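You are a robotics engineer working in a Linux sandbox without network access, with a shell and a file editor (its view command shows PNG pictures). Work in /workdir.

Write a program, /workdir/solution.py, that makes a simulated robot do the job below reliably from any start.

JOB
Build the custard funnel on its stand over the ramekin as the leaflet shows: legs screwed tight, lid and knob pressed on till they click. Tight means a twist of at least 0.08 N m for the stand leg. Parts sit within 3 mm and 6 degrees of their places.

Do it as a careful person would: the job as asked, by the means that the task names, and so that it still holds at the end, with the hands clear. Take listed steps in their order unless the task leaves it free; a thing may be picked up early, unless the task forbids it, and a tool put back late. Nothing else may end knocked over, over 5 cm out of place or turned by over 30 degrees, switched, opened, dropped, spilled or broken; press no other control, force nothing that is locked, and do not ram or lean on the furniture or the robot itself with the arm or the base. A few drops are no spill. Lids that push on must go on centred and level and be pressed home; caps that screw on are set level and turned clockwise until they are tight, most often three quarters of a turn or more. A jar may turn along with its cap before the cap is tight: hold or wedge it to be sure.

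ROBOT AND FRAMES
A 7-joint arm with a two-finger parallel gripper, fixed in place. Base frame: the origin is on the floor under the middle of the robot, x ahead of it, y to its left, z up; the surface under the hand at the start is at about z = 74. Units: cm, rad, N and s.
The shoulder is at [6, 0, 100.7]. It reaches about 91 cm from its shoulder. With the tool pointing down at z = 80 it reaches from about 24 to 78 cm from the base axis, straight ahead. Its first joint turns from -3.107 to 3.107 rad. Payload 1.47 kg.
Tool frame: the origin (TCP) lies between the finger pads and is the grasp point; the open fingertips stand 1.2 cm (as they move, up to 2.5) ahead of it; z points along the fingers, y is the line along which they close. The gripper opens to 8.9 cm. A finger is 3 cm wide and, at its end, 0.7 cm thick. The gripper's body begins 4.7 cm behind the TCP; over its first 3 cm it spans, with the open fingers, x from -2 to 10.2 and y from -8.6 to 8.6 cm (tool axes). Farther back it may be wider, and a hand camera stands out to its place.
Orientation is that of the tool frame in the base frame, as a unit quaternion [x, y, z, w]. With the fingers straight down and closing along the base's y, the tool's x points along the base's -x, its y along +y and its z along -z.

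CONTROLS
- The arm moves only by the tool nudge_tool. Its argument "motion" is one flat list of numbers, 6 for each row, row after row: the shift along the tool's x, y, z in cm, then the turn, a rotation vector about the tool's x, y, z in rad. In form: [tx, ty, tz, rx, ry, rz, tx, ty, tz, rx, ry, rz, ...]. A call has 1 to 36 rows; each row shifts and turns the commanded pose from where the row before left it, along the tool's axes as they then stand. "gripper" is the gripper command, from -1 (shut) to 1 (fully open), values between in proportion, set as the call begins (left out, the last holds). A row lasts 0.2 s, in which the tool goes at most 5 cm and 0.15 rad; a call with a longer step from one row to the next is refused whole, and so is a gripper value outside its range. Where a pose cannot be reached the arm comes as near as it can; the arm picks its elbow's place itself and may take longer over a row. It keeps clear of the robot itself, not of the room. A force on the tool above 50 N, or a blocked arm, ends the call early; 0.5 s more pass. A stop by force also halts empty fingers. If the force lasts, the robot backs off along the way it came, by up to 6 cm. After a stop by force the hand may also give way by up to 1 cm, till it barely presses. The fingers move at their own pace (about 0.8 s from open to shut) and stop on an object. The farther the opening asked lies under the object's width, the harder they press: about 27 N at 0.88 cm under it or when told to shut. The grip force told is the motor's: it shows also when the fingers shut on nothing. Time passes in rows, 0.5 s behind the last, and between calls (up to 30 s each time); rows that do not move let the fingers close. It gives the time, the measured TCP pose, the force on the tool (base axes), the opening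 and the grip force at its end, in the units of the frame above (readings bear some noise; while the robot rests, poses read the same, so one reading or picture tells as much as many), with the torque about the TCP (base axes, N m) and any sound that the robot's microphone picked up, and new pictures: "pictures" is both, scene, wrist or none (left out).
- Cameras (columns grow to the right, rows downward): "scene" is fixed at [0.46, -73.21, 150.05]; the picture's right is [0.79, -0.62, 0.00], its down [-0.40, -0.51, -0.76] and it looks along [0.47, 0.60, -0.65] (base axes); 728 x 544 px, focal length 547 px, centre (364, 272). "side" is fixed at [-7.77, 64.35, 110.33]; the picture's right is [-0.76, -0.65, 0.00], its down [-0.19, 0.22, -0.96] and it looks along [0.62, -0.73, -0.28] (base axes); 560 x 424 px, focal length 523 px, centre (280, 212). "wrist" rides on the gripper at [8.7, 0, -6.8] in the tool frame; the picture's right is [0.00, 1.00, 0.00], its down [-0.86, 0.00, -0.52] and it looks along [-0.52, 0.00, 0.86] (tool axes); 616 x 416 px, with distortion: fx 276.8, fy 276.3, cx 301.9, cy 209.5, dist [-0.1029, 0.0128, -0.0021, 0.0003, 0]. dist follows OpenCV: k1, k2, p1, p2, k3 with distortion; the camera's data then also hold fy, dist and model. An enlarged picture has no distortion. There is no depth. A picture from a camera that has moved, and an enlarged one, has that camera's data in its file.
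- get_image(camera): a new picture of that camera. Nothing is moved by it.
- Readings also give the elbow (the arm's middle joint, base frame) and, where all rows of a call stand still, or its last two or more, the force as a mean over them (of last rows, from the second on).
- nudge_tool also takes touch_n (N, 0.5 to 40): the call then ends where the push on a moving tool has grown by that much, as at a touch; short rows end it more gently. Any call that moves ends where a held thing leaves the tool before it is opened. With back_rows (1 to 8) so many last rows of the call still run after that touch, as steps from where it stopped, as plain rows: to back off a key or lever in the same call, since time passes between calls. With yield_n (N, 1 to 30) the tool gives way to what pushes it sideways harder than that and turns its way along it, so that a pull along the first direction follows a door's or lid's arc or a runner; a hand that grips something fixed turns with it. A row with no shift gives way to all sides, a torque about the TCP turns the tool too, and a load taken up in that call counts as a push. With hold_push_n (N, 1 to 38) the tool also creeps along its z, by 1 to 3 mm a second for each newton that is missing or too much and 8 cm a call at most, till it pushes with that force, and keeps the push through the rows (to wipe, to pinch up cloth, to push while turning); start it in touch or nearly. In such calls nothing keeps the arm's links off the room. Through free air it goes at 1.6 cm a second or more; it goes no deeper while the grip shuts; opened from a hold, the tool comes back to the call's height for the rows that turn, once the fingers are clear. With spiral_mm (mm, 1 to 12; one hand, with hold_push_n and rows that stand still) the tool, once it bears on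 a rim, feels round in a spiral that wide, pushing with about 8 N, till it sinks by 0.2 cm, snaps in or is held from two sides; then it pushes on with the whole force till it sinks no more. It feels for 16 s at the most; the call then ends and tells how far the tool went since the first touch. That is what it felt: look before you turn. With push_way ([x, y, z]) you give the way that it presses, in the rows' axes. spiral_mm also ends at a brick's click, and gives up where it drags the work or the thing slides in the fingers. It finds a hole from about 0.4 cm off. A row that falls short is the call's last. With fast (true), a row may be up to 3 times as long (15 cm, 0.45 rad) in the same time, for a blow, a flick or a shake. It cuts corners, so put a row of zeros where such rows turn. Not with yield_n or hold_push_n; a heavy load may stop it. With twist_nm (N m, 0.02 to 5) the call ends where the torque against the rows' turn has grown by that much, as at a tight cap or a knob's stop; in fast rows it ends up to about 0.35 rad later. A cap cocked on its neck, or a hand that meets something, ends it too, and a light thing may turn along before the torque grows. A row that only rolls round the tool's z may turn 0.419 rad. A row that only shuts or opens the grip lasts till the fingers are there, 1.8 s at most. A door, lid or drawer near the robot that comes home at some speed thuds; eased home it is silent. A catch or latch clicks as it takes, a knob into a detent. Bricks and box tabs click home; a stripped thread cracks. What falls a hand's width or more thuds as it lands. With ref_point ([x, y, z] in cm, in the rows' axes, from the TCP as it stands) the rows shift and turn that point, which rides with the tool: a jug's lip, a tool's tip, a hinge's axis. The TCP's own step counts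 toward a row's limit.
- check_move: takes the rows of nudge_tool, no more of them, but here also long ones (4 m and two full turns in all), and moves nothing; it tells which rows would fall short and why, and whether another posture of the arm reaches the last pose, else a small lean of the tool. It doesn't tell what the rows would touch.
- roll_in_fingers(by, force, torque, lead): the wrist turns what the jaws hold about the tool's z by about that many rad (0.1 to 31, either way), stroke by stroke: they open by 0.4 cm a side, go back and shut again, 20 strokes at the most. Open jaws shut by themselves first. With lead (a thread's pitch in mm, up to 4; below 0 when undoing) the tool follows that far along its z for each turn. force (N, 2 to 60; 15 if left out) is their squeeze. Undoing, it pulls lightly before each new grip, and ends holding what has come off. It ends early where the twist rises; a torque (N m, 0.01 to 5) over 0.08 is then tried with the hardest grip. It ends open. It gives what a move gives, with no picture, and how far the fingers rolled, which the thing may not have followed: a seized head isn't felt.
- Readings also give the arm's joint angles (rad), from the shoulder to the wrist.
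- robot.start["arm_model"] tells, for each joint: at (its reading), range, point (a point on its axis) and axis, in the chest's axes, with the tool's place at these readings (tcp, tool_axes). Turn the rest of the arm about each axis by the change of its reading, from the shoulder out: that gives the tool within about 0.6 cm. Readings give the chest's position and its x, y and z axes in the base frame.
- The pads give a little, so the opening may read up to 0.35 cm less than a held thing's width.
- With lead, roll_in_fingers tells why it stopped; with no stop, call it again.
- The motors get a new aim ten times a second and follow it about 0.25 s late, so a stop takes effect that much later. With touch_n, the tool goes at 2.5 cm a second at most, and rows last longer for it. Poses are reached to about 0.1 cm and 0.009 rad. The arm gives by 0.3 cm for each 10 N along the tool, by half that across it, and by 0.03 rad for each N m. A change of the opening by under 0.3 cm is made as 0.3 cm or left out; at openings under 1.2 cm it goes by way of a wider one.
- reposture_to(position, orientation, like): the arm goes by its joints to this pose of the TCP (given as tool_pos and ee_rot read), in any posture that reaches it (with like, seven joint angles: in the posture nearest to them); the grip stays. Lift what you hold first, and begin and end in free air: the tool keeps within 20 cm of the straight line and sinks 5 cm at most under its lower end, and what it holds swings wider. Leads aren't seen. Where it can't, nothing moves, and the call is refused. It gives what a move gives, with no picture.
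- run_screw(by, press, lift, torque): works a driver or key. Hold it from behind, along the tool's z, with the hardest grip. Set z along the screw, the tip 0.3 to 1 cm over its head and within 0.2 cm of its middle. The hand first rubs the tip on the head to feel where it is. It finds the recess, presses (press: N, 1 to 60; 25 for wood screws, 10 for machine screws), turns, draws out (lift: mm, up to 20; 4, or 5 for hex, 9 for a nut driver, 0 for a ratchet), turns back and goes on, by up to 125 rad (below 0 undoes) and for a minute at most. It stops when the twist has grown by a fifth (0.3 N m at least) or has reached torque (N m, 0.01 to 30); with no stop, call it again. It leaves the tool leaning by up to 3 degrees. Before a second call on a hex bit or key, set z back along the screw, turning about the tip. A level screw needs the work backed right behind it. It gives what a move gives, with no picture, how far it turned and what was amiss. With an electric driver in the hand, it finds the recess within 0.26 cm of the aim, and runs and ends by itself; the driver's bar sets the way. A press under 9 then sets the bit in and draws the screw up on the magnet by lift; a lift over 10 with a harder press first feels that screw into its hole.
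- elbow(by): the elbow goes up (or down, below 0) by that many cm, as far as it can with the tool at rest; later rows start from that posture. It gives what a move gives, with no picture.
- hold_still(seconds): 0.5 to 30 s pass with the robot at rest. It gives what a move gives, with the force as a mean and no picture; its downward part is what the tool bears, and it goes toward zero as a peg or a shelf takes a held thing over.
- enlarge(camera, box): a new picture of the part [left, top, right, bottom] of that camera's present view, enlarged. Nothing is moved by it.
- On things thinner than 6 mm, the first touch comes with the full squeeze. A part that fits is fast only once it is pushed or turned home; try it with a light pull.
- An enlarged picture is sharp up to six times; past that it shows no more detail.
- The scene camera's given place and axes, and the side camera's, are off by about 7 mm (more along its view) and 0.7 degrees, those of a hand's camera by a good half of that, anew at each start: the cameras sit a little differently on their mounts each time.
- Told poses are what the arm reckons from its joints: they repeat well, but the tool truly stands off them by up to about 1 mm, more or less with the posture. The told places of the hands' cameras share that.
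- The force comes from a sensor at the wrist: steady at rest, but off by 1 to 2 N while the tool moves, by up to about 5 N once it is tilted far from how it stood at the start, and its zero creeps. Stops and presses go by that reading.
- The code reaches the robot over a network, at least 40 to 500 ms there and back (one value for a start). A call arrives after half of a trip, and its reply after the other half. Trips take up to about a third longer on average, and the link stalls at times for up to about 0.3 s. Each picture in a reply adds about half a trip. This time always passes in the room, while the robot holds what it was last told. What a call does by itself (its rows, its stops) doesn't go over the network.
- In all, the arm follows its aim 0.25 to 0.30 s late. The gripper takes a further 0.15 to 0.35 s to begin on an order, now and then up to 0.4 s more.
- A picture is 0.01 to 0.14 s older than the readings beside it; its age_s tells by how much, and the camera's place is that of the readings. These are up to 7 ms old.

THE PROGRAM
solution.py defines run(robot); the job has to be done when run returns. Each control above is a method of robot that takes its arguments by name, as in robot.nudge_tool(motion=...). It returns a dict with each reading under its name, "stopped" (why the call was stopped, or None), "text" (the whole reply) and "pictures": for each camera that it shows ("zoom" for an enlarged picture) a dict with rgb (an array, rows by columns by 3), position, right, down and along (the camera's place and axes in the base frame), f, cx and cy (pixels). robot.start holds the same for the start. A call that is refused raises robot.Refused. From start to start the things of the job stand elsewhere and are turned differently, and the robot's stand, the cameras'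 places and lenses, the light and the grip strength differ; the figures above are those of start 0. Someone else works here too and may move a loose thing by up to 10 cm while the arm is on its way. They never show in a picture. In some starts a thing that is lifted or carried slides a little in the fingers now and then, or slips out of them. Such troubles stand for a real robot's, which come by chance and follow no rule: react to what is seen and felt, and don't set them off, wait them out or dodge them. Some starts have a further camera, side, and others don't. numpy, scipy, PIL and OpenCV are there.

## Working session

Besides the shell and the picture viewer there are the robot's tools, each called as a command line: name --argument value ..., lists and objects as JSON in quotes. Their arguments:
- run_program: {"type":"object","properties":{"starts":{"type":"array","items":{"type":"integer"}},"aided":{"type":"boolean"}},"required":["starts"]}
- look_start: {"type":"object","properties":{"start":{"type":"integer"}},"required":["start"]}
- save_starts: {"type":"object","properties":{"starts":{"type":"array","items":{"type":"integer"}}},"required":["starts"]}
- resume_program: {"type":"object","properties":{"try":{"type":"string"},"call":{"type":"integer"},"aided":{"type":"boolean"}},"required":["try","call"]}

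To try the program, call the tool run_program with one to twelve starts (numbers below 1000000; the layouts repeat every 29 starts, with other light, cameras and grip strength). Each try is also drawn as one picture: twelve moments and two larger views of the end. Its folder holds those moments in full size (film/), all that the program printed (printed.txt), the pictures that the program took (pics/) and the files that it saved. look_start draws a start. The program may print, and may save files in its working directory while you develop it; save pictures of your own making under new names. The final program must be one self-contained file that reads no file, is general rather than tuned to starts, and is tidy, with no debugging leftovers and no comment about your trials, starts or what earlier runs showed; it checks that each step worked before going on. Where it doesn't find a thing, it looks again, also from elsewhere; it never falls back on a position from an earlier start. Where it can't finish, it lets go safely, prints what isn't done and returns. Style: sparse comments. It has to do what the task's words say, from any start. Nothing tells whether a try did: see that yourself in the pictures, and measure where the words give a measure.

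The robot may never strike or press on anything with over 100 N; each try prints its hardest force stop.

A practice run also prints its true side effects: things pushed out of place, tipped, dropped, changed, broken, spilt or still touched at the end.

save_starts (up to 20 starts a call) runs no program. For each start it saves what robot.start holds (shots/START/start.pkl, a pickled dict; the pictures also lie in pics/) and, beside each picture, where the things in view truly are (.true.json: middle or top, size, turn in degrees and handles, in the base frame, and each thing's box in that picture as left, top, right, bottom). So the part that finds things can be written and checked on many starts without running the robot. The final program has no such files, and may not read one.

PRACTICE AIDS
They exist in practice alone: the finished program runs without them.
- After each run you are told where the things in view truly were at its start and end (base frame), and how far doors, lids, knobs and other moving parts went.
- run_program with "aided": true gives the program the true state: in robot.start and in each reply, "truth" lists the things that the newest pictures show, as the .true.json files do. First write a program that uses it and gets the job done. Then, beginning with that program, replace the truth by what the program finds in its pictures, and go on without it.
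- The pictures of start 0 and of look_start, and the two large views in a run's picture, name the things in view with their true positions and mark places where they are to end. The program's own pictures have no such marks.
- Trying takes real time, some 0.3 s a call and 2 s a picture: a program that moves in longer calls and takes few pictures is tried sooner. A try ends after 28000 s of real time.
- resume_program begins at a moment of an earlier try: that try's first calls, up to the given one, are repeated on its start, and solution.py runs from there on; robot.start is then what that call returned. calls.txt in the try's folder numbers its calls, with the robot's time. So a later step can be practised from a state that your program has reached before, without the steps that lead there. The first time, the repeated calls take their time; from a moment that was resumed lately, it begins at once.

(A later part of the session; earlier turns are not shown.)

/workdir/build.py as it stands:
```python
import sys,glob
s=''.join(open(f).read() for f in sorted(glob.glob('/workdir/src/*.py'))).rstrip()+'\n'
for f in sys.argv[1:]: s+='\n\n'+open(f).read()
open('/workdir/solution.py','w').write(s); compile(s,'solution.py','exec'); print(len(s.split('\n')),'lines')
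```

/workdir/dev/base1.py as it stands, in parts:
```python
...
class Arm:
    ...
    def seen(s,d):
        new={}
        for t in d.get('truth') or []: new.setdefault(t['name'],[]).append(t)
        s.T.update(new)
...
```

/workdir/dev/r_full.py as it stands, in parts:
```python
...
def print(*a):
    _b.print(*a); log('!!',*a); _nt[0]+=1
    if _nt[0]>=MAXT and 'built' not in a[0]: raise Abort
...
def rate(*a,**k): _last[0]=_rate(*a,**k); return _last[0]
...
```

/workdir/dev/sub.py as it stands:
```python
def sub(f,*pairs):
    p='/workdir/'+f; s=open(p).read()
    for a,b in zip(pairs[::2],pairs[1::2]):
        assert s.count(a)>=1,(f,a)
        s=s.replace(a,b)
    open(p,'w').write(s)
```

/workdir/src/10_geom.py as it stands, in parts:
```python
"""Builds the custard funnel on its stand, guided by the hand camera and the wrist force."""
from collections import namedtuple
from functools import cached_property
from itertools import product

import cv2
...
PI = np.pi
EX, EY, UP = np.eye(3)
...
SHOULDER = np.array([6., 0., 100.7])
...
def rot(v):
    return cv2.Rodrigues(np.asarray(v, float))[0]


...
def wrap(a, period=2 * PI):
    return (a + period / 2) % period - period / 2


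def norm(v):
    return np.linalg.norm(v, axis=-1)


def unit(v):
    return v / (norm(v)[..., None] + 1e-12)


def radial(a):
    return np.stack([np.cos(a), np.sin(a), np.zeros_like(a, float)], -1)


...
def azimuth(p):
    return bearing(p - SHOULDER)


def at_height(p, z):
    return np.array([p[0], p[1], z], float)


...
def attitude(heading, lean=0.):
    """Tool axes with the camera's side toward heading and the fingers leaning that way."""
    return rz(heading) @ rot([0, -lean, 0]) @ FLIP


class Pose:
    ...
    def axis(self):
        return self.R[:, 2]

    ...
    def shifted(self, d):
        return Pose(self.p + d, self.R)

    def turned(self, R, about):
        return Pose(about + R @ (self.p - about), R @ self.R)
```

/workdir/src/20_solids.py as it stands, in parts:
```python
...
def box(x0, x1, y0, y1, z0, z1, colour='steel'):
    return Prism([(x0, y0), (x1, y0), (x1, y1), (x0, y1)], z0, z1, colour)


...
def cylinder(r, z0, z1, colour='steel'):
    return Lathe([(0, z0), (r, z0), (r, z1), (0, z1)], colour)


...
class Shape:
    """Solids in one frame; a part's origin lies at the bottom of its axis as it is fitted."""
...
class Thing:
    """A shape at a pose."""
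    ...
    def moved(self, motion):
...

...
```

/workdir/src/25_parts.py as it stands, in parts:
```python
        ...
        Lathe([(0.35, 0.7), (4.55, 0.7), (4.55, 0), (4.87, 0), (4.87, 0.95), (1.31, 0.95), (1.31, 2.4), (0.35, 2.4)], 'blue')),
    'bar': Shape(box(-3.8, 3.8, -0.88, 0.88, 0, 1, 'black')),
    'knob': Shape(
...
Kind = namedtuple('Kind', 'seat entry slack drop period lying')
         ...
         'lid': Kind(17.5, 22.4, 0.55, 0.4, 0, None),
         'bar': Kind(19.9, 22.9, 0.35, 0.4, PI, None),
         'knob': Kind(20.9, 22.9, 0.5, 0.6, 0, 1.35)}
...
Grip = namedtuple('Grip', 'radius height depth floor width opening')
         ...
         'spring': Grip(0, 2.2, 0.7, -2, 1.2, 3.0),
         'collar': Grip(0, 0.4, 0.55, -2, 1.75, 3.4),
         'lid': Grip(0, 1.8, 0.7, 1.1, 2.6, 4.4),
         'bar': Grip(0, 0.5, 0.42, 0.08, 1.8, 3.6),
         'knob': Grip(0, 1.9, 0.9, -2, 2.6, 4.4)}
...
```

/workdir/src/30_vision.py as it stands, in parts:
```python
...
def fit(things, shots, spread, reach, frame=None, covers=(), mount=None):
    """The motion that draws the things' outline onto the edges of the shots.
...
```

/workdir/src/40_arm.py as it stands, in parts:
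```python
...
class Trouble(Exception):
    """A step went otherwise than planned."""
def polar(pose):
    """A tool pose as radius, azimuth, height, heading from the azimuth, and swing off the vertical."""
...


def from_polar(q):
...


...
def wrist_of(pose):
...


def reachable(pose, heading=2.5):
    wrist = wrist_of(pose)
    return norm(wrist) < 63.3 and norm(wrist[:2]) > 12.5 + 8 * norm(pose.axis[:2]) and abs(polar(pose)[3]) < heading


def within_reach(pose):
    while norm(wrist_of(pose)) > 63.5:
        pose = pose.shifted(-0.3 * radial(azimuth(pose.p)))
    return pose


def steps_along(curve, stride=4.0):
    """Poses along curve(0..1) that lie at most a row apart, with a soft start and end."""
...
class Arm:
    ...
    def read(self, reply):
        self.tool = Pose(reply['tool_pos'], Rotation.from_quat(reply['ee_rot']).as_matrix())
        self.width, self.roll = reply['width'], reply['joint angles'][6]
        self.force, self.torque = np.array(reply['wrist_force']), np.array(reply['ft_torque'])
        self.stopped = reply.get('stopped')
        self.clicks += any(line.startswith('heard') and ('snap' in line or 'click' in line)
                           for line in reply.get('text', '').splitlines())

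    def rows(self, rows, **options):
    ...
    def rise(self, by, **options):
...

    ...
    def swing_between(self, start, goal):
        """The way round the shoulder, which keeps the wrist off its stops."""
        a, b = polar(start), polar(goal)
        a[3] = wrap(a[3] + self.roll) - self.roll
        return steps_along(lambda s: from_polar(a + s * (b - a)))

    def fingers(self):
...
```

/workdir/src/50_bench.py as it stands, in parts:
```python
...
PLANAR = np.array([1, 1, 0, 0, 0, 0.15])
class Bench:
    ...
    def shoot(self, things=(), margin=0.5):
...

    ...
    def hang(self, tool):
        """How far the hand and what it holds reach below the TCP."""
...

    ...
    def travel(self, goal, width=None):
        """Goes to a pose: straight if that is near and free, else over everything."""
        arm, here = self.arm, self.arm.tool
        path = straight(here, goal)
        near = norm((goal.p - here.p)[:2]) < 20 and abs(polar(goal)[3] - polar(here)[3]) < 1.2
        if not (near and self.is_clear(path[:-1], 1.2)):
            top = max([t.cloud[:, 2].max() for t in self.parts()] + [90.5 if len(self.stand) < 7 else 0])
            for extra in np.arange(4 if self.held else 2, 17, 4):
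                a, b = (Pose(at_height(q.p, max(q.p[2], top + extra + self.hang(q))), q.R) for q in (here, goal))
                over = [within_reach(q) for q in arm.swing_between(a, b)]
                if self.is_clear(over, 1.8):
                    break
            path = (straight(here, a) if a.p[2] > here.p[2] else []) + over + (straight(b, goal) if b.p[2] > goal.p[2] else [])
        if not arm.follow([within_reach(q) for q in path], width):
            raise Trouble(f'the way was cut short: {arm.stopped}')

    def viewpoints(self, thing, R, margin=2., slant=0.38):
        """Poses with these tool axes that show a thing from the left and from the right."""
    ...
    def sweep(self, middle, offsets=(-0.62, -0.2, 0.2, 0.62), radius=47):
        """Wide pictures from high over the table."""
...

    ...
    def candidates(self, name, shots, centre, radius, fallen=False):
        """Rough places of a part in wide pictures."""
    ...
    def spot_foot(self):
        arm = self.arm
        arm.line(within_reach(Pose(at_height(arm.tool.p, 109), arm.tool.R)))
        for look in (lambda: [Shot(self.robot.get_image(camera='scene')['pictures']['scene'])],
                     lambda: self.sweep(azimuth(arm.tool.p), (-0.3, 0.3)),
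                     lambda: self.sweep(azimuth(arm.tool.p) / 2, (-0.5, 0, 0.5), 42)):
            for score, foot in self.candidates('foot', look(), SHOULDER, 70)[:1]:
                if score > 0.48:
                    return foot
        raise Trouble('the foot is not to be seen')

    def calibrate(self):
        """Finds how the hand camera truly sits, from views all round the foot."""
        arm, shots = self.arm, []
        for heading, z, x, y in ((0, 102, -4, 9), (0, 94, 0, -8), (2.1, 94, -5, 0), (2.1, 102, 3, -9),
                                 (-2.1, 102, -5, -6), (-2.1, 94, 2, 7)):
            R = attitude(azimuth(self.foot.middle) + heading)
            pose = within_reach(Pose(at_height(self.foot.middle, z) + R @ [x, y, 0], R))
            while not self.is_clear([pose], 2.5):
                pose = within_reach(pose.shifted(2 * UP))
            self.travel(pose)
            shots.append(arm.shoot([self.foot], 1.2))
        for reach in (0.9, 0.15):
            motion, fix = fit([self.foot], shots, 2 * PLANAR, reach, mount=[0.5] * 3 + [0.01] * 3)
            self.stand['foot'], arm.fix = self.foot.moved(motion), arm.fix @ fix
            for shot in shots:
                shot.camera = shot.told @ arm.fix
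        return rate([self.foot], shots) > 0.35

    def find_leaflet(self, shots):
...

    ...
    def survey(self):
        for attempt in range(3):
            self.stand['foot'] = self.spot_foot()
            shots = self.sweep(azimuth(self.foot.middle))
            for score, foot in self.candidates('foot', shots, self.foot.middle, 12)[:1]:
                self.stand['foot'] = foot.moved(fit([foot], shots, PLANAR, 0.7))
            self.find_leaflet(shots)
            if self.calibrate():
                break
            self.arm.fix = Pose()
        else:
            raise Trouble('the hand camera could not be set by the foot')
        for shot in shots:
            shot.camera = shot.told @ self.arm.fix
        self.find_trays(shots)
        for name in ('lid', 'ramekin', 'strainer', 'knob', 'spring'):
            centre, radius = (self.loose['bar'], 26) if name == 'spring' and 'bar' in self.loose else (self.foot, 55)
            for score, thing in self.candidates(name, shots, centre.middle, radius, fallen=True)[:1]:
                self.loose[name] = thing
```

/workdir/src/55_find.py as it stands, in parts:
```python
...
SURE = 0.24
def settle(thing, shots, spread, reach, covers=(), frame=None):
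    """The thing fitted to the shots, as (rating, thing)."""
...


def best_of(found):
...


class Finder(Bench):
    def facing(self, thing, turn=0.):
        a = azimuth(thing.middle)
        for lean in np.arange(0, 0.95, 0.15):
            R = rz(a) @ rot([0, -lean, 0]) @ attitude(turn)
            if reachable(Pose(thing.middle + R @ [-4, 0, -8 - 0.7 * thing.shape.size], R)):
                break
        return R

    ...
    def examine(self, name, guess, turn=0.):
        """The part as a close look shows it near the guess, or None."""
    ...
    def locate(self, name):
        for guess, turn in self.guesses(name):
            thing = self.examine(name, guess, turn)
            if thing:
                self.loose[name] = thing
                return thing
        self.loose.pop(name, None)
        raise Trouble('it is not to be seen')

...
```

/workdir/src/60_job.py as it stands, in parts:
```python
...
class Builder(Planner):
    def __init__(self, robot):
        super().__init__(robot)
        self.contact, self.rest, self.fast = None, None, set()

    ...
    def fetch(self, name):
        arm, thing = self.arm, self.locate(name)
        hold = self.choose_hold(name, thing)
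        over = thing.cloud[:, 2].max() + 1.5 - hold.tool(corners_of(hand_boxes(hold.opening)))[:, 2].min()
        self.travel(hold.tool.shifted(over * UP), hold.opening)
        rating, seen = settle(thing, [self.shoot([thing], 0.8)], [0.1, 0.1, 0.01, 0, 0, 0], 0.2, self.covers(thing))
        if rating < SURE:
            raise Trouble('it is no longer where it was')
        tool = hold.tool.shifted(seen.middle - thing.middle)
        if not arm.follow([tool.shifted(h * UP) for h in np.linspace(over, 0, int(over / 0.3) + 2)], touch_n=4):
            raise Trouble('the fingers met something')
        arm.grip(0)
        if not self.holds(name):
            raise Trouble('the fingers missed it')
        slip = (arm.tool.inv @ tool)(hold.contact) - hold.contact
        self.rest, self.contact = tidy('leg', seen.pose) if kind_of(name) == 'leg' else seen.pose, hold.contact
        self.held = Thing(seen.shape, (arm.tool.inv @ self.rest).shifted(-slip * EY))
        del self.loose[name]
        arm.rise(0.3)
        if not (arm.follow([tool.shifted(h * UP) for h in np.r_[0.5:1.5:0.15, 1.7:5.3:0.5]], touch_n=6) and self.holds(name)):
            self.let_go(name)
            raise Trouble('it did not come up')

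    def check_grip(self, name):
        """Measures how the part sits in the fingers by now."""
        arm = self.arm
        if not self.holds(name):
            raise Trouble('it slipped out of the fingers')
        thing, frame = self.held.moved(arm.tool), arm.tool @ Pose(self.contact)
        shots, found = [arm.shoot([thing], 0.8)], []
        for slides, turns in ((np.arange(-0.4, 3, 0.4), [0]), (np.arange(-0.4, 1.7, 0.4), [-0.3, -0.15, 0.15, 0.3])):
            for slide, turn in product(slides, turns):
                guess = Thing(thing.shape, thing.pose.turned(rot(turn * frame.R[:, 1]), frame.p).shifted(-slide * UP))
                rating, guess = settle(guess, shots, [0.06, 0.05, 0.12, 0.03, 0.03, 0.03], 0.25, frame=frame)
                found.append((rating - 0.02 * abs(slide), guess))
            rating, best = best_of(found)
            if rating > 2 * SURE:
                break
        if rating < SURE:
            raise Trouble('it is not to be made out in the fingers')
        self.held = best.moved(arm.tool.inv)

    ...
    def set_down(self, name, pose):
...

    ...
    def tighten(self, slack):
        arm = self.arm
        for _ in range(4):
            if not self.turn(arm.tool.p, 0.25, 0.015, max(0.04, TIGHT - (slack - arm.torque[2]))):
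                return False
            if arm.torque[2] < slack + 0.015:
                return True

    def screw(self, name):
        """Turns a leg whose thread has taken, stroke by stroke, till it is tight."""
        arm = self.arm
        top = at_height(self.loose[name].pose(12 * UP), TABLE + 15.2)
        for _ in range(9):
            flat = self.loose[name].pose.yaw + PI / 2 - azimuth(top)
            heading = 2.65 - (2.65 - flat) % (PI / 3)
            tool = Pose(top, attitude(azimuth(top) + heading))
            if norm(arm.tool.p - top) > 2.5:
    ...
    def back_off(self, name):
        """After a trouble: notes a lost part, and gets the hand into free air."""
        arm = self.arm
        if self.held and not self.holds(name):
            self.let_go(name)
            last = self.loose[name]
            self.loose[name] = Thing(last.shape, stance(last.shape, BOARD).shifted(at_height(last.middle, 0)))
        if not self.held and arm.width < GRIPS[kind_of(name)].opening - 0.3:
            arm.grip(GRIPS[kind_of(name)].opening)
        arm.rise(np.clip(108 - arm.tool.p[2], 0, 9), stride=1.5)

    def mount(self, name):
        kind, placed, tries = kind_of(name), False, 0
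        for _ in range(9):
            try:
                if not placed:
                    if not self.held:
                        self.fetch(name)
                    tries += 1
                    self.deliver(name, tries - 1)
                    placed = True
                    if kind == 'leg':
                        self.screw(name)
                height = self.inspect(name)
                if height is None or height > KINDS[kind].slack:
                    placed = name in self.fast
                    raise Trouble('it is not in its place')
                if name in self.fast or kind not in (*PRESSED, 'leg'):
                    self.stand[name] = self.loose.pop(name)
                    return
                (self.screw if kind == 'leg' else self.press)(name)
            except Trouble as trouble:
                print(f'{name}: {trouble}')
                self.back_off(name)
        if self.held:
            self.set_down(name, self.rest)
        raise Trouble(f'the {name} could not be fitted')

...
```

View /workdir/pics/m.png

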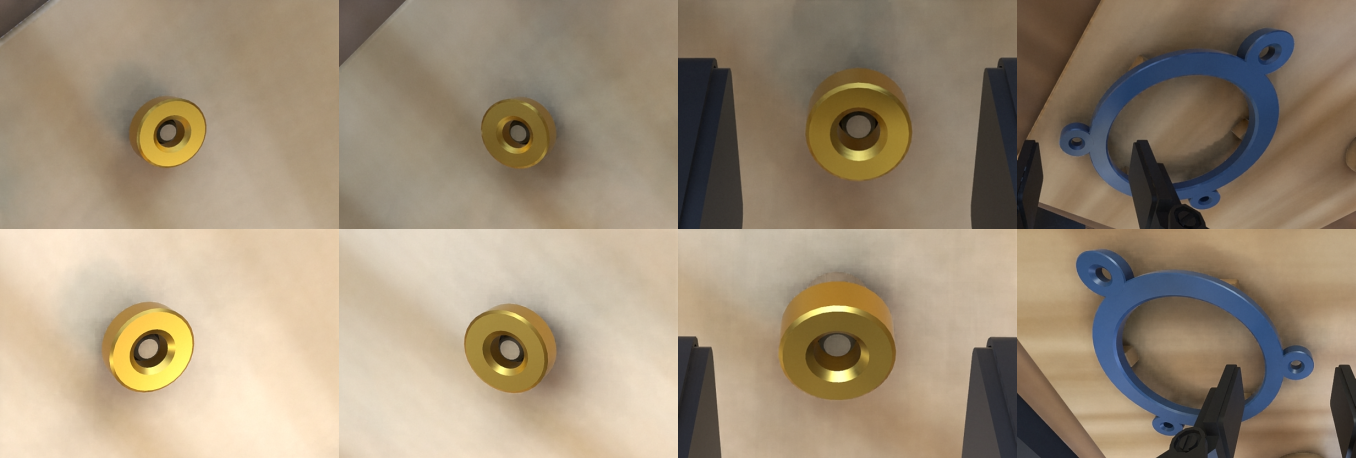

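```bash
cd /workdir && cat dev/sub.py && python3 - <<'EOF'
exec(open('dev/sub.py').read())
sub('src/25_parts.py',
"""    'bar': Shape(box(-3.8, 3.8, -0.88, 0.88, 0, 1, 'black')),""",
"""    'bar': Shape(box(-3.8, 3.8, -0.88, 0.88, 0, 1, 'black'), cylinder(0.48, 0.8, 1, 'black')),""",
"'bar': Kind(19.9, 22.9, 0.35, 0.4, PI, None)","'bar': Kind(19.9, 22.9, 0.35, 1.0, PI, None)",
"'collar': Grip(0, 0.4, 0.55, -2, 1.75, 3.4)","'collar': Grip(0, 0.4, 0.95, -2, 1.75, 3.4)",
"'bar': Grip(0, 0.5, 0.42, 0.08, 1.8, 3.6)","'bar': Grip(0, 0.5, 1.0, -2, 1.8, 3.6)")
sub('src/40_arm.py',
"""def reachable(pose, heading=2.5):
    wrist = wrist_of(pose)
    return norm(wrist) < 63.3 and norm(wrist[:2]) > 12.5 + 8 * norm(pose.axis[:2]) and abs(polar(pose)[3]) < heading


def within_reach(pose):
    while norm(wrist_of(pose)) > 63.5:
        pose = pose.shifted(-0.3 * radial(azimuth(pose.p)))
    return pose
""",
"""def strain(pose, margin=0.):
    \"\"\"1 if the pose lies too far from the robot, -1 if too near, else 0.\"\"\"
    wrist = wrist_of(pose)
    if norm(wrist) > 63.5 - margin:
        return 1
    return -1 if wrist @ radial(azimuth(pose.p)) < 12 + margin + 8 * norm(pose.axis[:2]) else 0


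def reachable(pose):
    return not strain(pose, 0.2) and abs(polar(pose)[3]) < 2.5


def within_reach(pose):
    side = strain(pose)
    while side and strain(pose) == side:
        pose = pose.shifted(-0.3 * side * radial(azimuth(pose.p)))
    return pose
""",
"""        self.width, self.roll = reply['width'], reply['joint angles'][6]
        self.force, self.torque = np.array(reply['wrist_force']), np.array(reply['ft_torque'])
        self.stopped = reply.get('stopped')
        self.clicks += any(line.startswith('heard') and ('snap' in line or 'click' in line)
                           for line in reply.get('text', '').splitlines())
""",
"""        self.width, self.joints, self.elbow = reply['width'], reply['joint angles'], np.array(reply['elbow'])
        self.torque, lines = np.array(reply['ft_torque']), reply.get('text', '').splitlines()
        self.stopped = reply.get('stopped') or next((line for line in lines if line.startswith('out of reach')), None)
        self.clicks += any(line.startswith('heard') and ('snap' in line or 'click' in line) for line in lines)
""",
"""        a[3] = wrap(a[3] + self.roll) - self.roll
        return steps_along(lambda s: from_polar(a + s * (b - a)))
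""",
"""        a[3] = wrap(a[3] + self.joints[6]) - self.joints[6]
        return steps_along(lambda s: from_polar(a + s * (b - a)))

    def lift_elbow(self):
        if abs(np.cross(unit(at_height(wrist_of(self.tool), 0)), self.elbow - SHOULDER)[2]) > 9:
            self.read(self.robot.elbow(by=25))

    def unwind(self, height):
        \"\"\"Takes up the plain posture, high over the table, if the upper arm is twisted.\"\"\"
        self.lift_elbow()
        if abs(self.joints[2]) > 0.9 and self.rise(max(0, height - self.tool.p[2])):
            a = azimuth(self.tool.p)
            with suppress(self.robot.Refused):
                self.read(self.robot.reposture_to(position=at_height(SHOULDER + 42 * radial(a), height).tolist(),
                                                  orientation=Rotation.from_matrix(attitude(a)).as_quat().tolist(),
                                                  like=[float(a), -0.1, 0, 1.8, 0, 1.4, 0]))
""")
sub('src/10_geom.py',"from collections import namedtuple\n","from collections import namedtuple\nfrom contextlib import suppress\n","from itertools import product\n","")
sub('src/50_bench.py',
"""            raise Trouble(f'the way was cut short: {arm.stopped}')
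""",
"""            raise Trouble(f'the way was cut short: {arm.stopped}')
        arm.lift_elbow()
""",
"""        arm.line(within_reach(Pose(at_height(arm.tool.p, 109), arm.tool.R)))
""",
"""        arm.unwind(111)
        arm.rise(max(0, 109 - arm.tool.p[2]))
""")
sub('src/55_find.py',
"""        for lean in np.arange(0, 0.95, 0.15):
""","""        for lean in (0, -0.15, -0.3, *np.arange(0.15, 0.95, 0.15)):
""",
"""            thing = self.examine(name, guess, turn)
            if thing:
""",
"""            thing = self.examine(name, guess, turn)
            if thing and norm(thing.middle - guess.middle) > 1.2:
                thing = self.examine(name, thing, turn)
            if thing:
""")
sub('src/60_job.py',
"self.contact, self.rest, self.fast = None, None, set()","self.contact, self.rest, self.taken, self.fast = None, None, None, set()",
"self.held = Thing(seen.shape, (arm.tool.inv @ self.rest).shifted(-slip * EY))","self.held = self.taken = Thing(seen.shape, (arm.tool.inv @ self.rest).shifted(-slip * EY))",
"""        thing, frame = self.held.moved(arm.tool), arm.tool @ Pose(self.contact)
        shots, found = [arm.shoot([thing], 0.8)], []
        for slides, turns in ((np.arange(-0.4, 3, 0.4), [0]), (np.arange(-0.4, 1.7, 0.4), [-0.3, -0.15, 0.15, 0.3])):
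            for slide, turn in product(slides, turns):
                guess = Thing(thing.shape, thing.pose.turned(rot(turn * frame.R[:, 1]), frame.p).shifted(-slide * UP))
                rating, guess = settle(guess, shots, [0.06, 0.05, 0.12, 0.03, 0.03, 0.03], 0.25, frame=frame)
                found.append((rating - 0.02 * abs(slide), guess))
            rating, best = best_of(found)
            if rating > 2 * SURE:
                break
        if rating < SURE:
""",
"""        taken, last = self.taken.moved(arm.tool), self.held.moved(arm.tool)
        downs = [-UP] + ([-taken.pose.R @ self.rest.R[2]] if self.rest.tilt > 0.5 else [])
        guesses = [(0, taken), (0.04, last)] + [(0.03 + 0.01 * slide, taken.moved(Pose(slide * down)))
                                                for down in downs for slide in np.arange(0.4, 3, 0.4)]
        shots, found = [arm.shoot([last], 0.8)], []
        for doubt, guess in guesses:
            rating, guess = settle(guess, shots, [0.04, 0.04, 0.15 if doubt else 0.08, 0.03, 0.03, 0.03], 0.25,
                                   frame=Pose(arm.tool(self.contact)))
            found.append((rating - doubt, guess))
        rating, best = best_of(found)
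        if rating < SURE - 0.04:
""",
"""        arm.rise(np.clip(108 - arm.tool.p[2], 0, 9), stride=1.5)
""",
"""        arm.rise(np.clip(108 - arm.tool.p[2], 0, 9), stride=1.5)
        arm.unwind(109 + self.hang(arm.tool))
""",
"""                if not placed:
                    if not self.held:
""",
"""                if not placed:
                    if self.held and tries % 4 == 3:
                        self.set_down(name, self.rest)
                        self.arm.rise(5)
                    if not self.held:
""")
EOF
grep -n "\.force\|\.roll\b\|product" src/*.py; grep -h -B1 -A0 "out of reach" runs/021_start64/printed.txt | head -2; grep -rn "out of reach" runs/020_start62/calls.txt | head -2 | cut -c1-300
```

```text
def sub(f,*pairs):
    p='/workdir/'+f; s=open(p).read()
    for a,b in zip(pairs[::2],pairs[1::2]):
        assert s.count(a)>=1,(f,a)
        s=s.replace(a,b)
    open(p,'w').write(s)
src/20_solids.py:9:        self.step = np.roll(self.corners, -1, 0) - self.corners
src/20_solids.py:62:        self.step = np.roll(self.rz, -1, 0) - self.rz
start 0.0 [ 1.48  1.08 -2.08  2.06  0.89  1.72  2.37] [12.78, 24.08, 116.91] [46.24, 0.1, 102.23] []
elbow 1.7 [ 2.27  0.37 -2.38  2.14  0.26  1.28  2.92] [4.31, 7.62, 129.4] [46.25, 0.06, 102.21] ['out of reach, approached as far as the arm can: row 1']
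```

```bash
cd /workdir && python3 - <<'EOF'
exec(open('dev/sub.py').read())
sub('src/50_bench.py',
"""        arm = self.arm
        arm.unwind(111)
        arm.rise(max(0, 109 - arm.tool.p[2]))
""",
"""        arm = self.arm
        arm.rise(max(0, 109 - arm.tool.p[2]))
        arm.unwind(111)
""",
"""        for attempt in range(3):
            self.stand['foot'] = self.spot_foot()
            shots = self.sweep(azimuth(self.foot.middle))
            for score, foot in self.candidates('foot', shots, self.foot.middle, 12)[:1]:
                self.stand['foot'] = foot.moved(fit([foot], shots, PLANAR, 0.7))
            self.find_leaflet(shots)
            if self.calibrate():
                break
            self.arm.fix = Pose()
        else:
            raise Trouble('the hand camera could not be set by the foot')
""",
"""        for _ in range(4):
            try:
                self.stand['foot'], self.arm.fix = self.spot_foot(), Pose()
                shots = self.sweep(azimuth(self.foot.middle))
                for score, foot in self.candidates('foot', shots, self.foot.middle, 12)[:1]:
                    self.stand['foot'] = foot.moved(fit([foot], shots, PLANAR, 0.7))
                self.find_leaflet(shots)
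                self.calibrate()
                break
            except Trouble as trouble:
                print(f'first look: {trouble}')
        else:
            raise Trouble('the bench could not be made out')
""",
"""        return rate([self.foot], shots) > 0.35
""",
"""        if rate([self.foot], shots) < 0.35:
            raise Trouble('the hand camera could not be set by the foot')
""")
EOF
python3 build.py dev/hook.py dev/r_full.py; cat dev/t_plan.py | head -40; time python3 dev/t_plan.py 0 4 6 2>&1 | tail -45
```

```text
1654 lines
exec(open('/workdir/dev/load.py').read())
import time
def world(s):
    T=shot_truth(s); b=Planner.__new__(Planner); b.loose={}; b.stand={}; b.holders={}; b.trays=[]; b.held=None; b.leaflet=None
    for n,ts in T.items():
        if 'board' in n: t=ts[0]; b.trays.append(Thing(TRAY,Pose([*t['centre'][:2],TABLE],rz(np.radians(t['yaw']+90)))))
        elif 'leaflet' in n:
            t=ts[0]; y=np.radians(t['yaw']+90); R=rz(y)@rot([0,0.533,0]); b.leaflet=Thing(LEAFLET,Pose(at_height(np.array(t['centre'])-R@[0,0,15.5],TABLE),R))
        elif n in NAMES:
            k=NAMES[n]
            for i,t in enumerate(ts):
                name=k+(' %d'%(i+1) if k=='leg' else ''); p=tpose(t)
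                if t['tilt']>30: p=stance(SHAPES[k],TABLE,np.radians(t['tilt']),np.radians(t['yaw']+LY)).shifted(at_height(t['centre'],0))
                elif t['tilt']>3: p=Pose(at_height(p.p,74.9),p.R)
                (b.stand if k=='foot' else b.loose)[name]=Thing(SHAPES[k],p)
                if k in HOLDERS: b.holders[name]=Thing(HOLDERS[k],p)
    return b
LY=90
for s in map(int,sys.argv[1:]):
    b=world(s); out=[]; t0=time.time()
    for name in STEPS:
        if name not in b.loose: out.append(name+' ?'); spin=0
        else:
            try:
                h=b.choose_hold(name,b.loose[name]); p=b.placings(name,h.tool.inv@b.loose[name].pose)[0]; spin=p.spin
                if lean_of(h.tool)>0.05 or h.cost>1.3 or len(sys.argv)==2: out.append('%s c%.1f l%.1f o%.1f d%.1f lift%.1f st%.1f'%(name,h.cost,lean_of(h.tool),h.opening,fingertip(GRIPS[kind_of(name)].width)-h.contact[2],p.lift,p.stroke))
            except Trouble as e: out.append(name+' FAIL'); spin=0
            del b.loose[name]
        b.stand[name]=Thing(SHAPES[kind_of(name)],b.seat(name,spin))
    print(s,'%.0fs'%(time.time()-t0),' | '.join(out),flush=True)
0 40s spring c1.6 l0.0 o3.0 d0.7 lift2.2 st0.0
4 39s spring c1.6 l0.0 o3.0 d0.7 lift2.2 st0.0
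6 42s spring c1.6 l0.0 o3.0 d0.7 lift2.2 st0.0
real	2m1.488s
user	1m40.571s
sys	0m20.542s
```

```bash
cd /workdir && python3 dev/t_plan.py 0 | tr '|' '\n'
```

```text
0 37s ramekin c0.2 l0.0 o3.0 d2.9 lift0.0 st0.0 
 leg 1 c0.1 l0.0 o3.2 d1.5 lift0.0 st4.7 
 leg 2 c0.1 l0.0 o3.2 d1.5 lift0.0 st4.7 
 leg 3 c0.2 l0.0 o3.2 d1.5 lift0.0 st4.3 
 ring c0.8 l0.0 o5.2 d0.8 lift0.0 st0.0 
 funnel c0.6 l0.0 o2.6 d1.0 lift0.0 st0.0 
 plunger c0.0 l0.0 o3.0 d1.5 lift0.0 st0.0 
 strainer c0.7 l0.0 o4.8 d1.1 lift0.0 st0.0 
 spring c1.6 l0.0 o3.0 d0.7 lift2.2 st0.0 
 collar c1.1 l0.0 o3.4 d0.9 lift1.2 st0.0 
 lid c0.5 l0.0 o4.4 d0.7 lift0.0 st0.0 
 bar c1.3 l0.0 o3.6 d1.0 lift0.6 st0.0 
 knob c0.0 l0.0 o4.4 d0.9 lift0.0 st0.0
```

run_program --starts '[30,62,64,65,68,69]' --aided true

```text
start 30: the program ran to its end; ended at 998 s after 443 calls; force stops 0; side effects: none; picture: runs/022_start30/film.png
truly, at the start (base frame, cm): stand foot middle [37.4, 38.5, 75.1], turned 10.0 degrees; orange ramekin middle [16.9, 46.0, 77.3], turned -45.0 degrees; stand ring middle [11.2, 62.2, 76.3], turned -45.0 degrees; steel funnel middle [26.7, 56.0, 80.8], turned -45.0 degrees; plunger middle [59.6, 34.9, 82.4], turned -45.0 degrees; strainer disc middle [53.7, 29.3, 76.6], turned 165.0 degrees; coil spring middle [73.2, 12.9, 76.5], turned 96.0 degrees; spring collar middle [68.8, 25.7, 76.1], turned -45.0 degrees; finger bar middle [61.4, 21.1, 76.2], turned -45.0 degrees; stand leg middle [17.6, 75.7, 82.7], turned -45.0 degrees; stand leg middle [21.9, 71.4, 82.7], turned -45.0 degrees; stand leg middle [26.1, 67.2, 82.7], turned -45.0 degrees; funnel lid middle [62.8, 3.8, 76.1], turned 149.0 degrees; plunger knob middle [67.9, 32.7, 76.4], turned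 -2.0 degrees; funnel valve board middle [59.3, 18.9, 75.6], turned -45.0 degrees
truly, at the end (base frame, cm): stand foot middle [37.3, 38.4, 75.1], turned 8.0 degrees; orange ramekin middle [37.2, 38.3, 77.6], turned -59.0 degrees; stand ring middle [37.1, 39.3, 89.8], turned 9.0 degrees; steel funnel middle [37.3, 38.4, 86.6], turned -63.0 degrees; plunger middle [37.3, 38.4, 88.6], turned -41.0 degrees; strainer disc middle [37.3, 38.4, 90.0], turned -167.0 degrees; coil spring middle [37.2, 38.4, 89.6], turned 162.0 degrees; spring collar middle [37.3, 38.3, 91.6], turned -9.0 degrees; finger bar middle [37.3, 38.4, 94.4], turned 129.0 degrees; stand leg middle [43.4, 35.9, 83.1], turned 27.0 degrees; stand leg middle [32.1, 34.2, 83.1], turned 37.0 degrees; stand leg middle [36.3, 44.9, 83.1], turned 120.0 degrees; funnel lid middle [37.3, 38.4, 92.7], turned -180.0 degrees; plunger knob middle [37.3, 38.4, 96.4], turned 9.0 degrees; funnel valve board middle [59.3, 18.9, 75.6], turned -45.0 degrees
The funnel is built.

start 62: the program ran to its end; ended at 946 s after 441 calls; force stops 0; side effects: none; picture: runs/022_start62/film.png
truly, at the start (base frame, cm): stand foot middle [34.5, -18.5, 75.1], turned -170.0 degrees; orange ramekin middle [29.0, -0.1, 77.3], turned -91.0 degrees; stand ring middle [36.8, 15.2, 76.3], turned -91.0 degrees; steel funnel middle [43.0, -0.2, 80.8], turned -91.0 degrees; plunger middle [51.3, -37.9, 82.4], turned -90.0 degrees; strainer disc middle [40.9, -36.9, 76.6], turned 40.0 degrees; coil spring middle [38.5, -59.0, 76.5], turned 28.0 degrees; spring collar middle [51.3, -50.9, 76.1], turned -90.0 degrees; finger bar middle [42.8, -48.8, 76.2], turned -90.0 degrees; stand leg middle [50.9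, 19.9, 82.7], turned -91.0 degrees; stand leg middle [50.8, 13.9, 82.7], turned -91.0 degrees; stand leg middle [50.6, 7.9, 82.7], turned -91.0 degrees; funnel lid middle [30.3, -58.0, 76.1], turned -105.0 degrees; plunger knob middle [27.9, -47.6, 76.4], turned -59.0 degrees; funnel stand board middle [39.2, 8.7, 76.7], turned -91.0 degrees; funnel leaflet middle [70.8, -30.8, 87.3], turned -91.0 degrees
truly, at the end (base frame, cm): stand foot middle [34.3, -18.4, 75.1], turned -170.0 degrees; orange ramekin middle [34.3, -18.4, 77.6], turned -91.0 degrees; stand ring middle [35.0, -17.8, 89.8], turned -50.0 degrees; steel funnel middle [34.2, -18.3, 86.6], turned -110.0 degrees; plunger middle [34.2, -18.3, 88.6], turned -64.0 degrees; strainer disc middle [34.2, -18.3, 90.0], turned 56.0 degrees; finger bar middle [34.2, -18.3, 94.4], turned -110.0 degrees; stand leg middle [35.4, -24.9, 83.1], turned 28.0 degrees; stand leg middle [28.1, -16.2, 83.1], turned 11.0 degrees; stand leg middle [39.4, -14.2, 83.1], turned 30.0 degrees; funnel lid middle [34.2, -18.3, 92.7], turned -79.0 degrees; plunger knob middle [34.2, -18.4, 96.4], turned 21.0 degrees
The funnel is built.

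start 64: the program ran to its end; ended at 931 s after 441 calls; force stops 0; side effects: none; picture: runs/022_start64/film.png
truly, at the start (base frame, cm): stand foot middle [41.8, -15.9, 75.1], turned -95.0 degrees; orange ramekin middle [27.6, 3.9, 77.3], turned 113.0 degrees; stand ring middle [38.3, 19.4, 76.3], turned -93.0 degrees; steel funnel middle [44.0, 3.8, 80.8], turned -93.0 degrees; plunger middle [51.1, -33.4, 82.4], turned -92.0 degrees; strainer disc middle [31.7, -31.6, 76.6], turned -77.0 degrees; coil spring middle [37.9, -39.9, 76.5], turned 52.0 degrees; spring collar middle [50.7, -46.4, 76.1], turned -92.0 degrees; finger bar middle [42.3, -44.2, 76.2], turned -92.0 degrees; stand leg middle [52.6, 23.6, 82.7], turned -93.0 degrees; stand leg middle [52.2, 17.6, 82.7], turned -93.0 degrees; stand leg middle [51.9, 11.7, 82.7], turned -93.0 degrees; funnel lid middle [29.1, -45.6, 76.1], turned 96.0 degrees; plunger knob middle [29.1, -54.4, 76.4], turned 122.0 degrees; funnel stand board middle [40.4, 12.8, 76.7], turned -93.0 degrees; funnel leaflet middle [69.4, -13.3, 87.3], turned -91.0 degrees
truly, at the end (base frame, cm): stand foot middle [41.6, -15.8, 75.1], turned -93.0 degrees; orange ramekin middle [41.5, -15.8, 77.6], turned 90.0 degrees; stand ring middle [42.4, -15.8, 89.8], turned -93.0 degrees; steel funnel middle [41.4, -15.8, 86.6], turned -120.0 degrees; plunger middle [41.4, -15.7, 88.6], turned -75.0 degrees; strainer disc middle [41.4, -15.8, 90.0], turned -57.0 degrees; coil spring middle [41.3, -15.8, 89.6], turned 81.0 degrees; spring collar middle [41.5, -15.7, 91.6], turned -91.0 degrees; finger bar middle [41.4, -15.7, 94.4], turned -93.0 degrees; stand leg middle [38.0, -21.3, 83.1], turned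 -39.0 degrees; stand leg middle [38.6, -9.9, 83.1], turned 52.0 degrees; stand leg middle [48.1, -16.1, 83.1], turned 35.0 degrees; funnel lid middle [41.4, -15.8, 92.7], turned 141.0 degrees; plunger knob middle [41.4, -15.7, 96.4], turned 162.0 degrees; funnel valve board middle [39.3, -44.1, 75.6], turned -92.0 degrees; funnel leaflet middle [69.4, -13.3, 87.3], turned -91.0 degrees
The funnel is built.

start 65: the program ran to its end; ended at 379 s after 157 calls; force stops 0; side effects: funnel leg is still touched; picture: runs/022_start65/film.png
truly, at the start (base frame, cm): stand foot middle [40.1, -10.0, 75.1], turned -118.0 degrees; orange ramekin middle [27.4, 8.8, 77.3], turned 164.0 degrees; stand ring middle [37.0, 26.1, 76.3], turned -89.0 degrees; steel funnel middle [43.8, 10.9, 80.8], turned -89.0 degrees; plunger middle [51.8, -27.5, 82.4], turned -90.0 degrees; strainer disc middle [40.2, -28.9, 76.6], turned 177.0 degrees; coil spring middle [59.7, -36.9, 75.6], turned -178.0 degrees; spring collar middle [51.8, -40.5, 76.1], turned -90.0 degrees; finger bar middle [43.3, -38.5, 76.2], turned -90.0 degrees; stand leg middle [50.9, 31.4, 82.7], turned -89.0 degrees; stand leg middle [51.0, 25.4, 82.7], turned -89.0 degrees; stand leg middle [51.1, 19.4, 82.7], turned -89.0 degrees; funnel lid middle [29.0, -49.9, 76.1], turned -128.0 degrees; plunger knob middle [59.8, -47.7, 75.5], turned -14.0 degrees; funnel leaflet middle [69.1, -7.9, 87.3], turned -94.0 degrees; funnel valve board middle [40.3, -38.5, 75.6], turned -90.0 degrees
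truly, at the end (base frame, cm): stand foot middle [40.1, -10.0, 75.1], turned -118.0 degrees; orange ramekin middle [40.1, -10.0, 77.6], turned 131.0 degrees; stand ring middle [37.0, 26.1, 76.3], turned -89.0 degrees; steel funnel middle [43.8, 10.9, 80.8], turned -89.0 degrees; plunger middle [51.8, -27.5, 82.4], turned -90.0 degrees; strainer disc middle [40.2, -28.9, 76.6], turned 177.0 degrees; coil spring middle [59.7, -36.9, 75.6], turned -178.0 degrees; spring collar middle [51.8, -40.5, 76.1], turned -90.0 degrees; finger bar middle [43.3, -38.5, 76.2], turned -90.0 degrees; stand leg middle [50.9, 31.4, 82.7], turned -89.0 degrees; stand leg middle [51.0, 25.4, 82.7], turned -89.0 degrees; stand leg middle [46.3, -7.2, 83.8], turned 137.0 degrees; funnel lid middle [29.0, -49.9, 76.1], turned -128.0 degrees; plunger knob middle [59.8, -47.7, 75.5], turned -14.0 degrees; funnel leaflet middle [69.1, -7.9, 87.3], turned -94.0 degrees; funnel stand board middle [39.6, 19.6, 76.7], turned -89.0 degrees
leg 1: the thread did not take
leg 1: the thread did not take
leg 1: the thread did not take
leg 1: the thread did not take
leg 1: the thread did not take
leg 1: the thread did not take
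leg 1: the thread did not take

start 68: the program ran to its end; ended at 910 s after 441 calls; force stops 0; side effects: none; picture: runs/022_start68/film.png
truly, at the start (base frame, cm): stand foot middle [46.0, -17.2, 75.1], turned 76.0 degrees; orange ramekin middle [31.2, 2.7, 77.3], turned 20.0 degrees; stand ring middle [40.7, 18.6, 76.3], turned -88.0 degrees; steel funnel middle [47.8, 3.6, 80.8], turned -88.0 degrees; plunger middle [56.8, -32.5, 82.4], turned -90.0 degrees; strainer disc middle [40.3, -36.2, 76.6], turned 12.0 degrees; coil spring middle [65.3, -43.0, 75.6], turned 105.0 degrees; spring collar middle [56.8, -45.5, 76.1], turned -90.0 degrees; finger bar middle [48.3, -43.5, 76.2], turned -90.0 degrees; stand leg middle [54.5, 24.2, 82.7], turned -88.0 degrees; stand leg middle [54.7, 18.2, 82.7], turned -88.0 degrees; stand leg middle [55.0, 12.2, 82.7], turned -88.0 degrees; funnel lid middle [42.9, -55.3, 76.1], turned 107.0 degrees; plunger knob middle [52.7, -48.4, 76.4], turned 123.0 degrees; funnel stand board middle [43.5, 12.2, 76.7], turned -88.0 degrees; funnel leaflet middle [75.7, -7.2, 87.3], turned -86.0 degrees
truly, at the end (base frame, cm): stand foot middle [46.0, -17.2, 75.1], turned 76.0 degrees; orange ramekin middle [46.1, -17.1, 77.6], turned 2.0 degrees; stand ring middle [46.3, -18.1, 89.8], turned -165.0 degrees; steel funnel middle [46.0, -17.2, 86.6], turned -132.0 degrees; plunger middle [46.0, -17.2, 88.6], turned -87.0 degrees; strainer disc middle [45.9, -17.2, 90.0], turned 35.0 degrees; coil spring middle [46.0, -17.2, 89.6], turned 102.0 degrees; spring collar middle [46.1, -17.2, 91.6], turned -94.0 degrees; finger bar middle [46.0, -17.2, 94.4], turned -104.0 degrees; stand leg middle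 [47.8, -23.5, 83.1], turned 33.0 degrees; stand leg middle [39.6, -15.6, 83.1], turned 26.0 degrees; stand leg middle [50.6, -12.4, 83.1], turned 28.0 degrees; funnel lid middle [46.0, -17.2, 92.7], turned 131.0 degrees; plunger knob middle [46.0, -17.2, 96.4], turned 146.0 degrees; funnel leaflet middle [75.7, -7.2, 87.3], turned -86.0 degrees; funnel stand board middle [43.5, 12.2, 76.7], turned -88.0 degrees
The funnel is built.

start 69: the program ran to its end; ended at 1100 s after 513 calls; force stops 0; side effects: none; picture: runs/022_start69/film.png
truly, at the start (base frame, cm): stand foot middle [41.1, -9.8, 75.1], turned -112.0 degrees; orange ramekin middle [32.5, 11.4, 77.3], turned -180.0 degrees; stand ring middle [38.2, 24.8, 76.3], turned -91.0 degrees; steel funnel middle [44.5, 9.4, 80.8], turned -91.0 degrees; plunger middle [51.8, -27.5, 82.4], turned -90.0 degrees; strainer disc middle [42.6, -28.3, 76.6], turned -94.0 degrees; coil spring middle [34.3, -37.5, 76.5], turned 73.0 degrees; spring collar middle [51.8, -40.5, 76.1], turned -90.0 degrees; finger bar middle [43.3, -38.5, 76.2], turned -90.0 degrees; stand leg middle [52.3, 29.6, 82.7], turned -91.0 degrees; stand leg middle [52.2, 23.6, 82.7], turned -91.0 degrees; stand leg middle [52.1, 17.6, 82.7], turned -91.0 degrees; funnel lid middle [25.2, -43.3, 76.1], turned 151.0 degrees; plunger knob middle [60.1, -43.4, 75.5], turned 90.0 degrees; funnel leaflet middle [69.4, -6.0, 87.3], turned -91.0 degrees; funnel valve board middle [40.3, -38.5, 75.6], turned -90.0 degrees
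truly, at the end (base frame, cm): stand foot middle [41.1, -9.8, 75.1], turned -112.0 degrees; orange ramekin middle [41.2, -9.7, 77.6], turned 97.0 degrees; stand ring middle [40.4, -10.3, 89.8], turned 128.0 degrees; steel funnel middle [41.1, -9.7, 86.6], turned -128.0 degrees; plunger middle [41.1, -9.8, 88.6], turned -60.0 degrees; strainer disc middle [41.1, -9.7, 90.0], turned -58.0 degrees; coil spring middle [41.1, -9.7, 89.6], turned 89.0 degrees; spring collar middle [41.1, -9.7, 91.6], turned -40.0 degrees; finger bar middle [41.1, -9.8, 94.4], turned 68.0 degrees; stand leg middle [47.3, -12.2, 83.1], turned -18.0 degrees; stand leg middle [35.9, -13.8, 83.1], turned 24.0 degrees; stand leg middle [40.2, -3.2, 83.1], turned 58.0 degrees; funnel lid middle [41.1, -9.7, 92.7], turned -153.0 degrees; plunger knob middle [41.2, -9.8, 96.4], turned 117.0 degrees; funnel leaflet middle [69.4, -6.0, 87.3], turned -91.0 degrees; funnel stand board middle [40.6, 18.3, 76.7], turned -91.0 degrees
ring: the way was cut short: stopped in row 5: the held thing left the tool; the commanded pose is now the measured one
ring: it slipped out of the fingers
ring: it does not go down
The funnel is built.
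```

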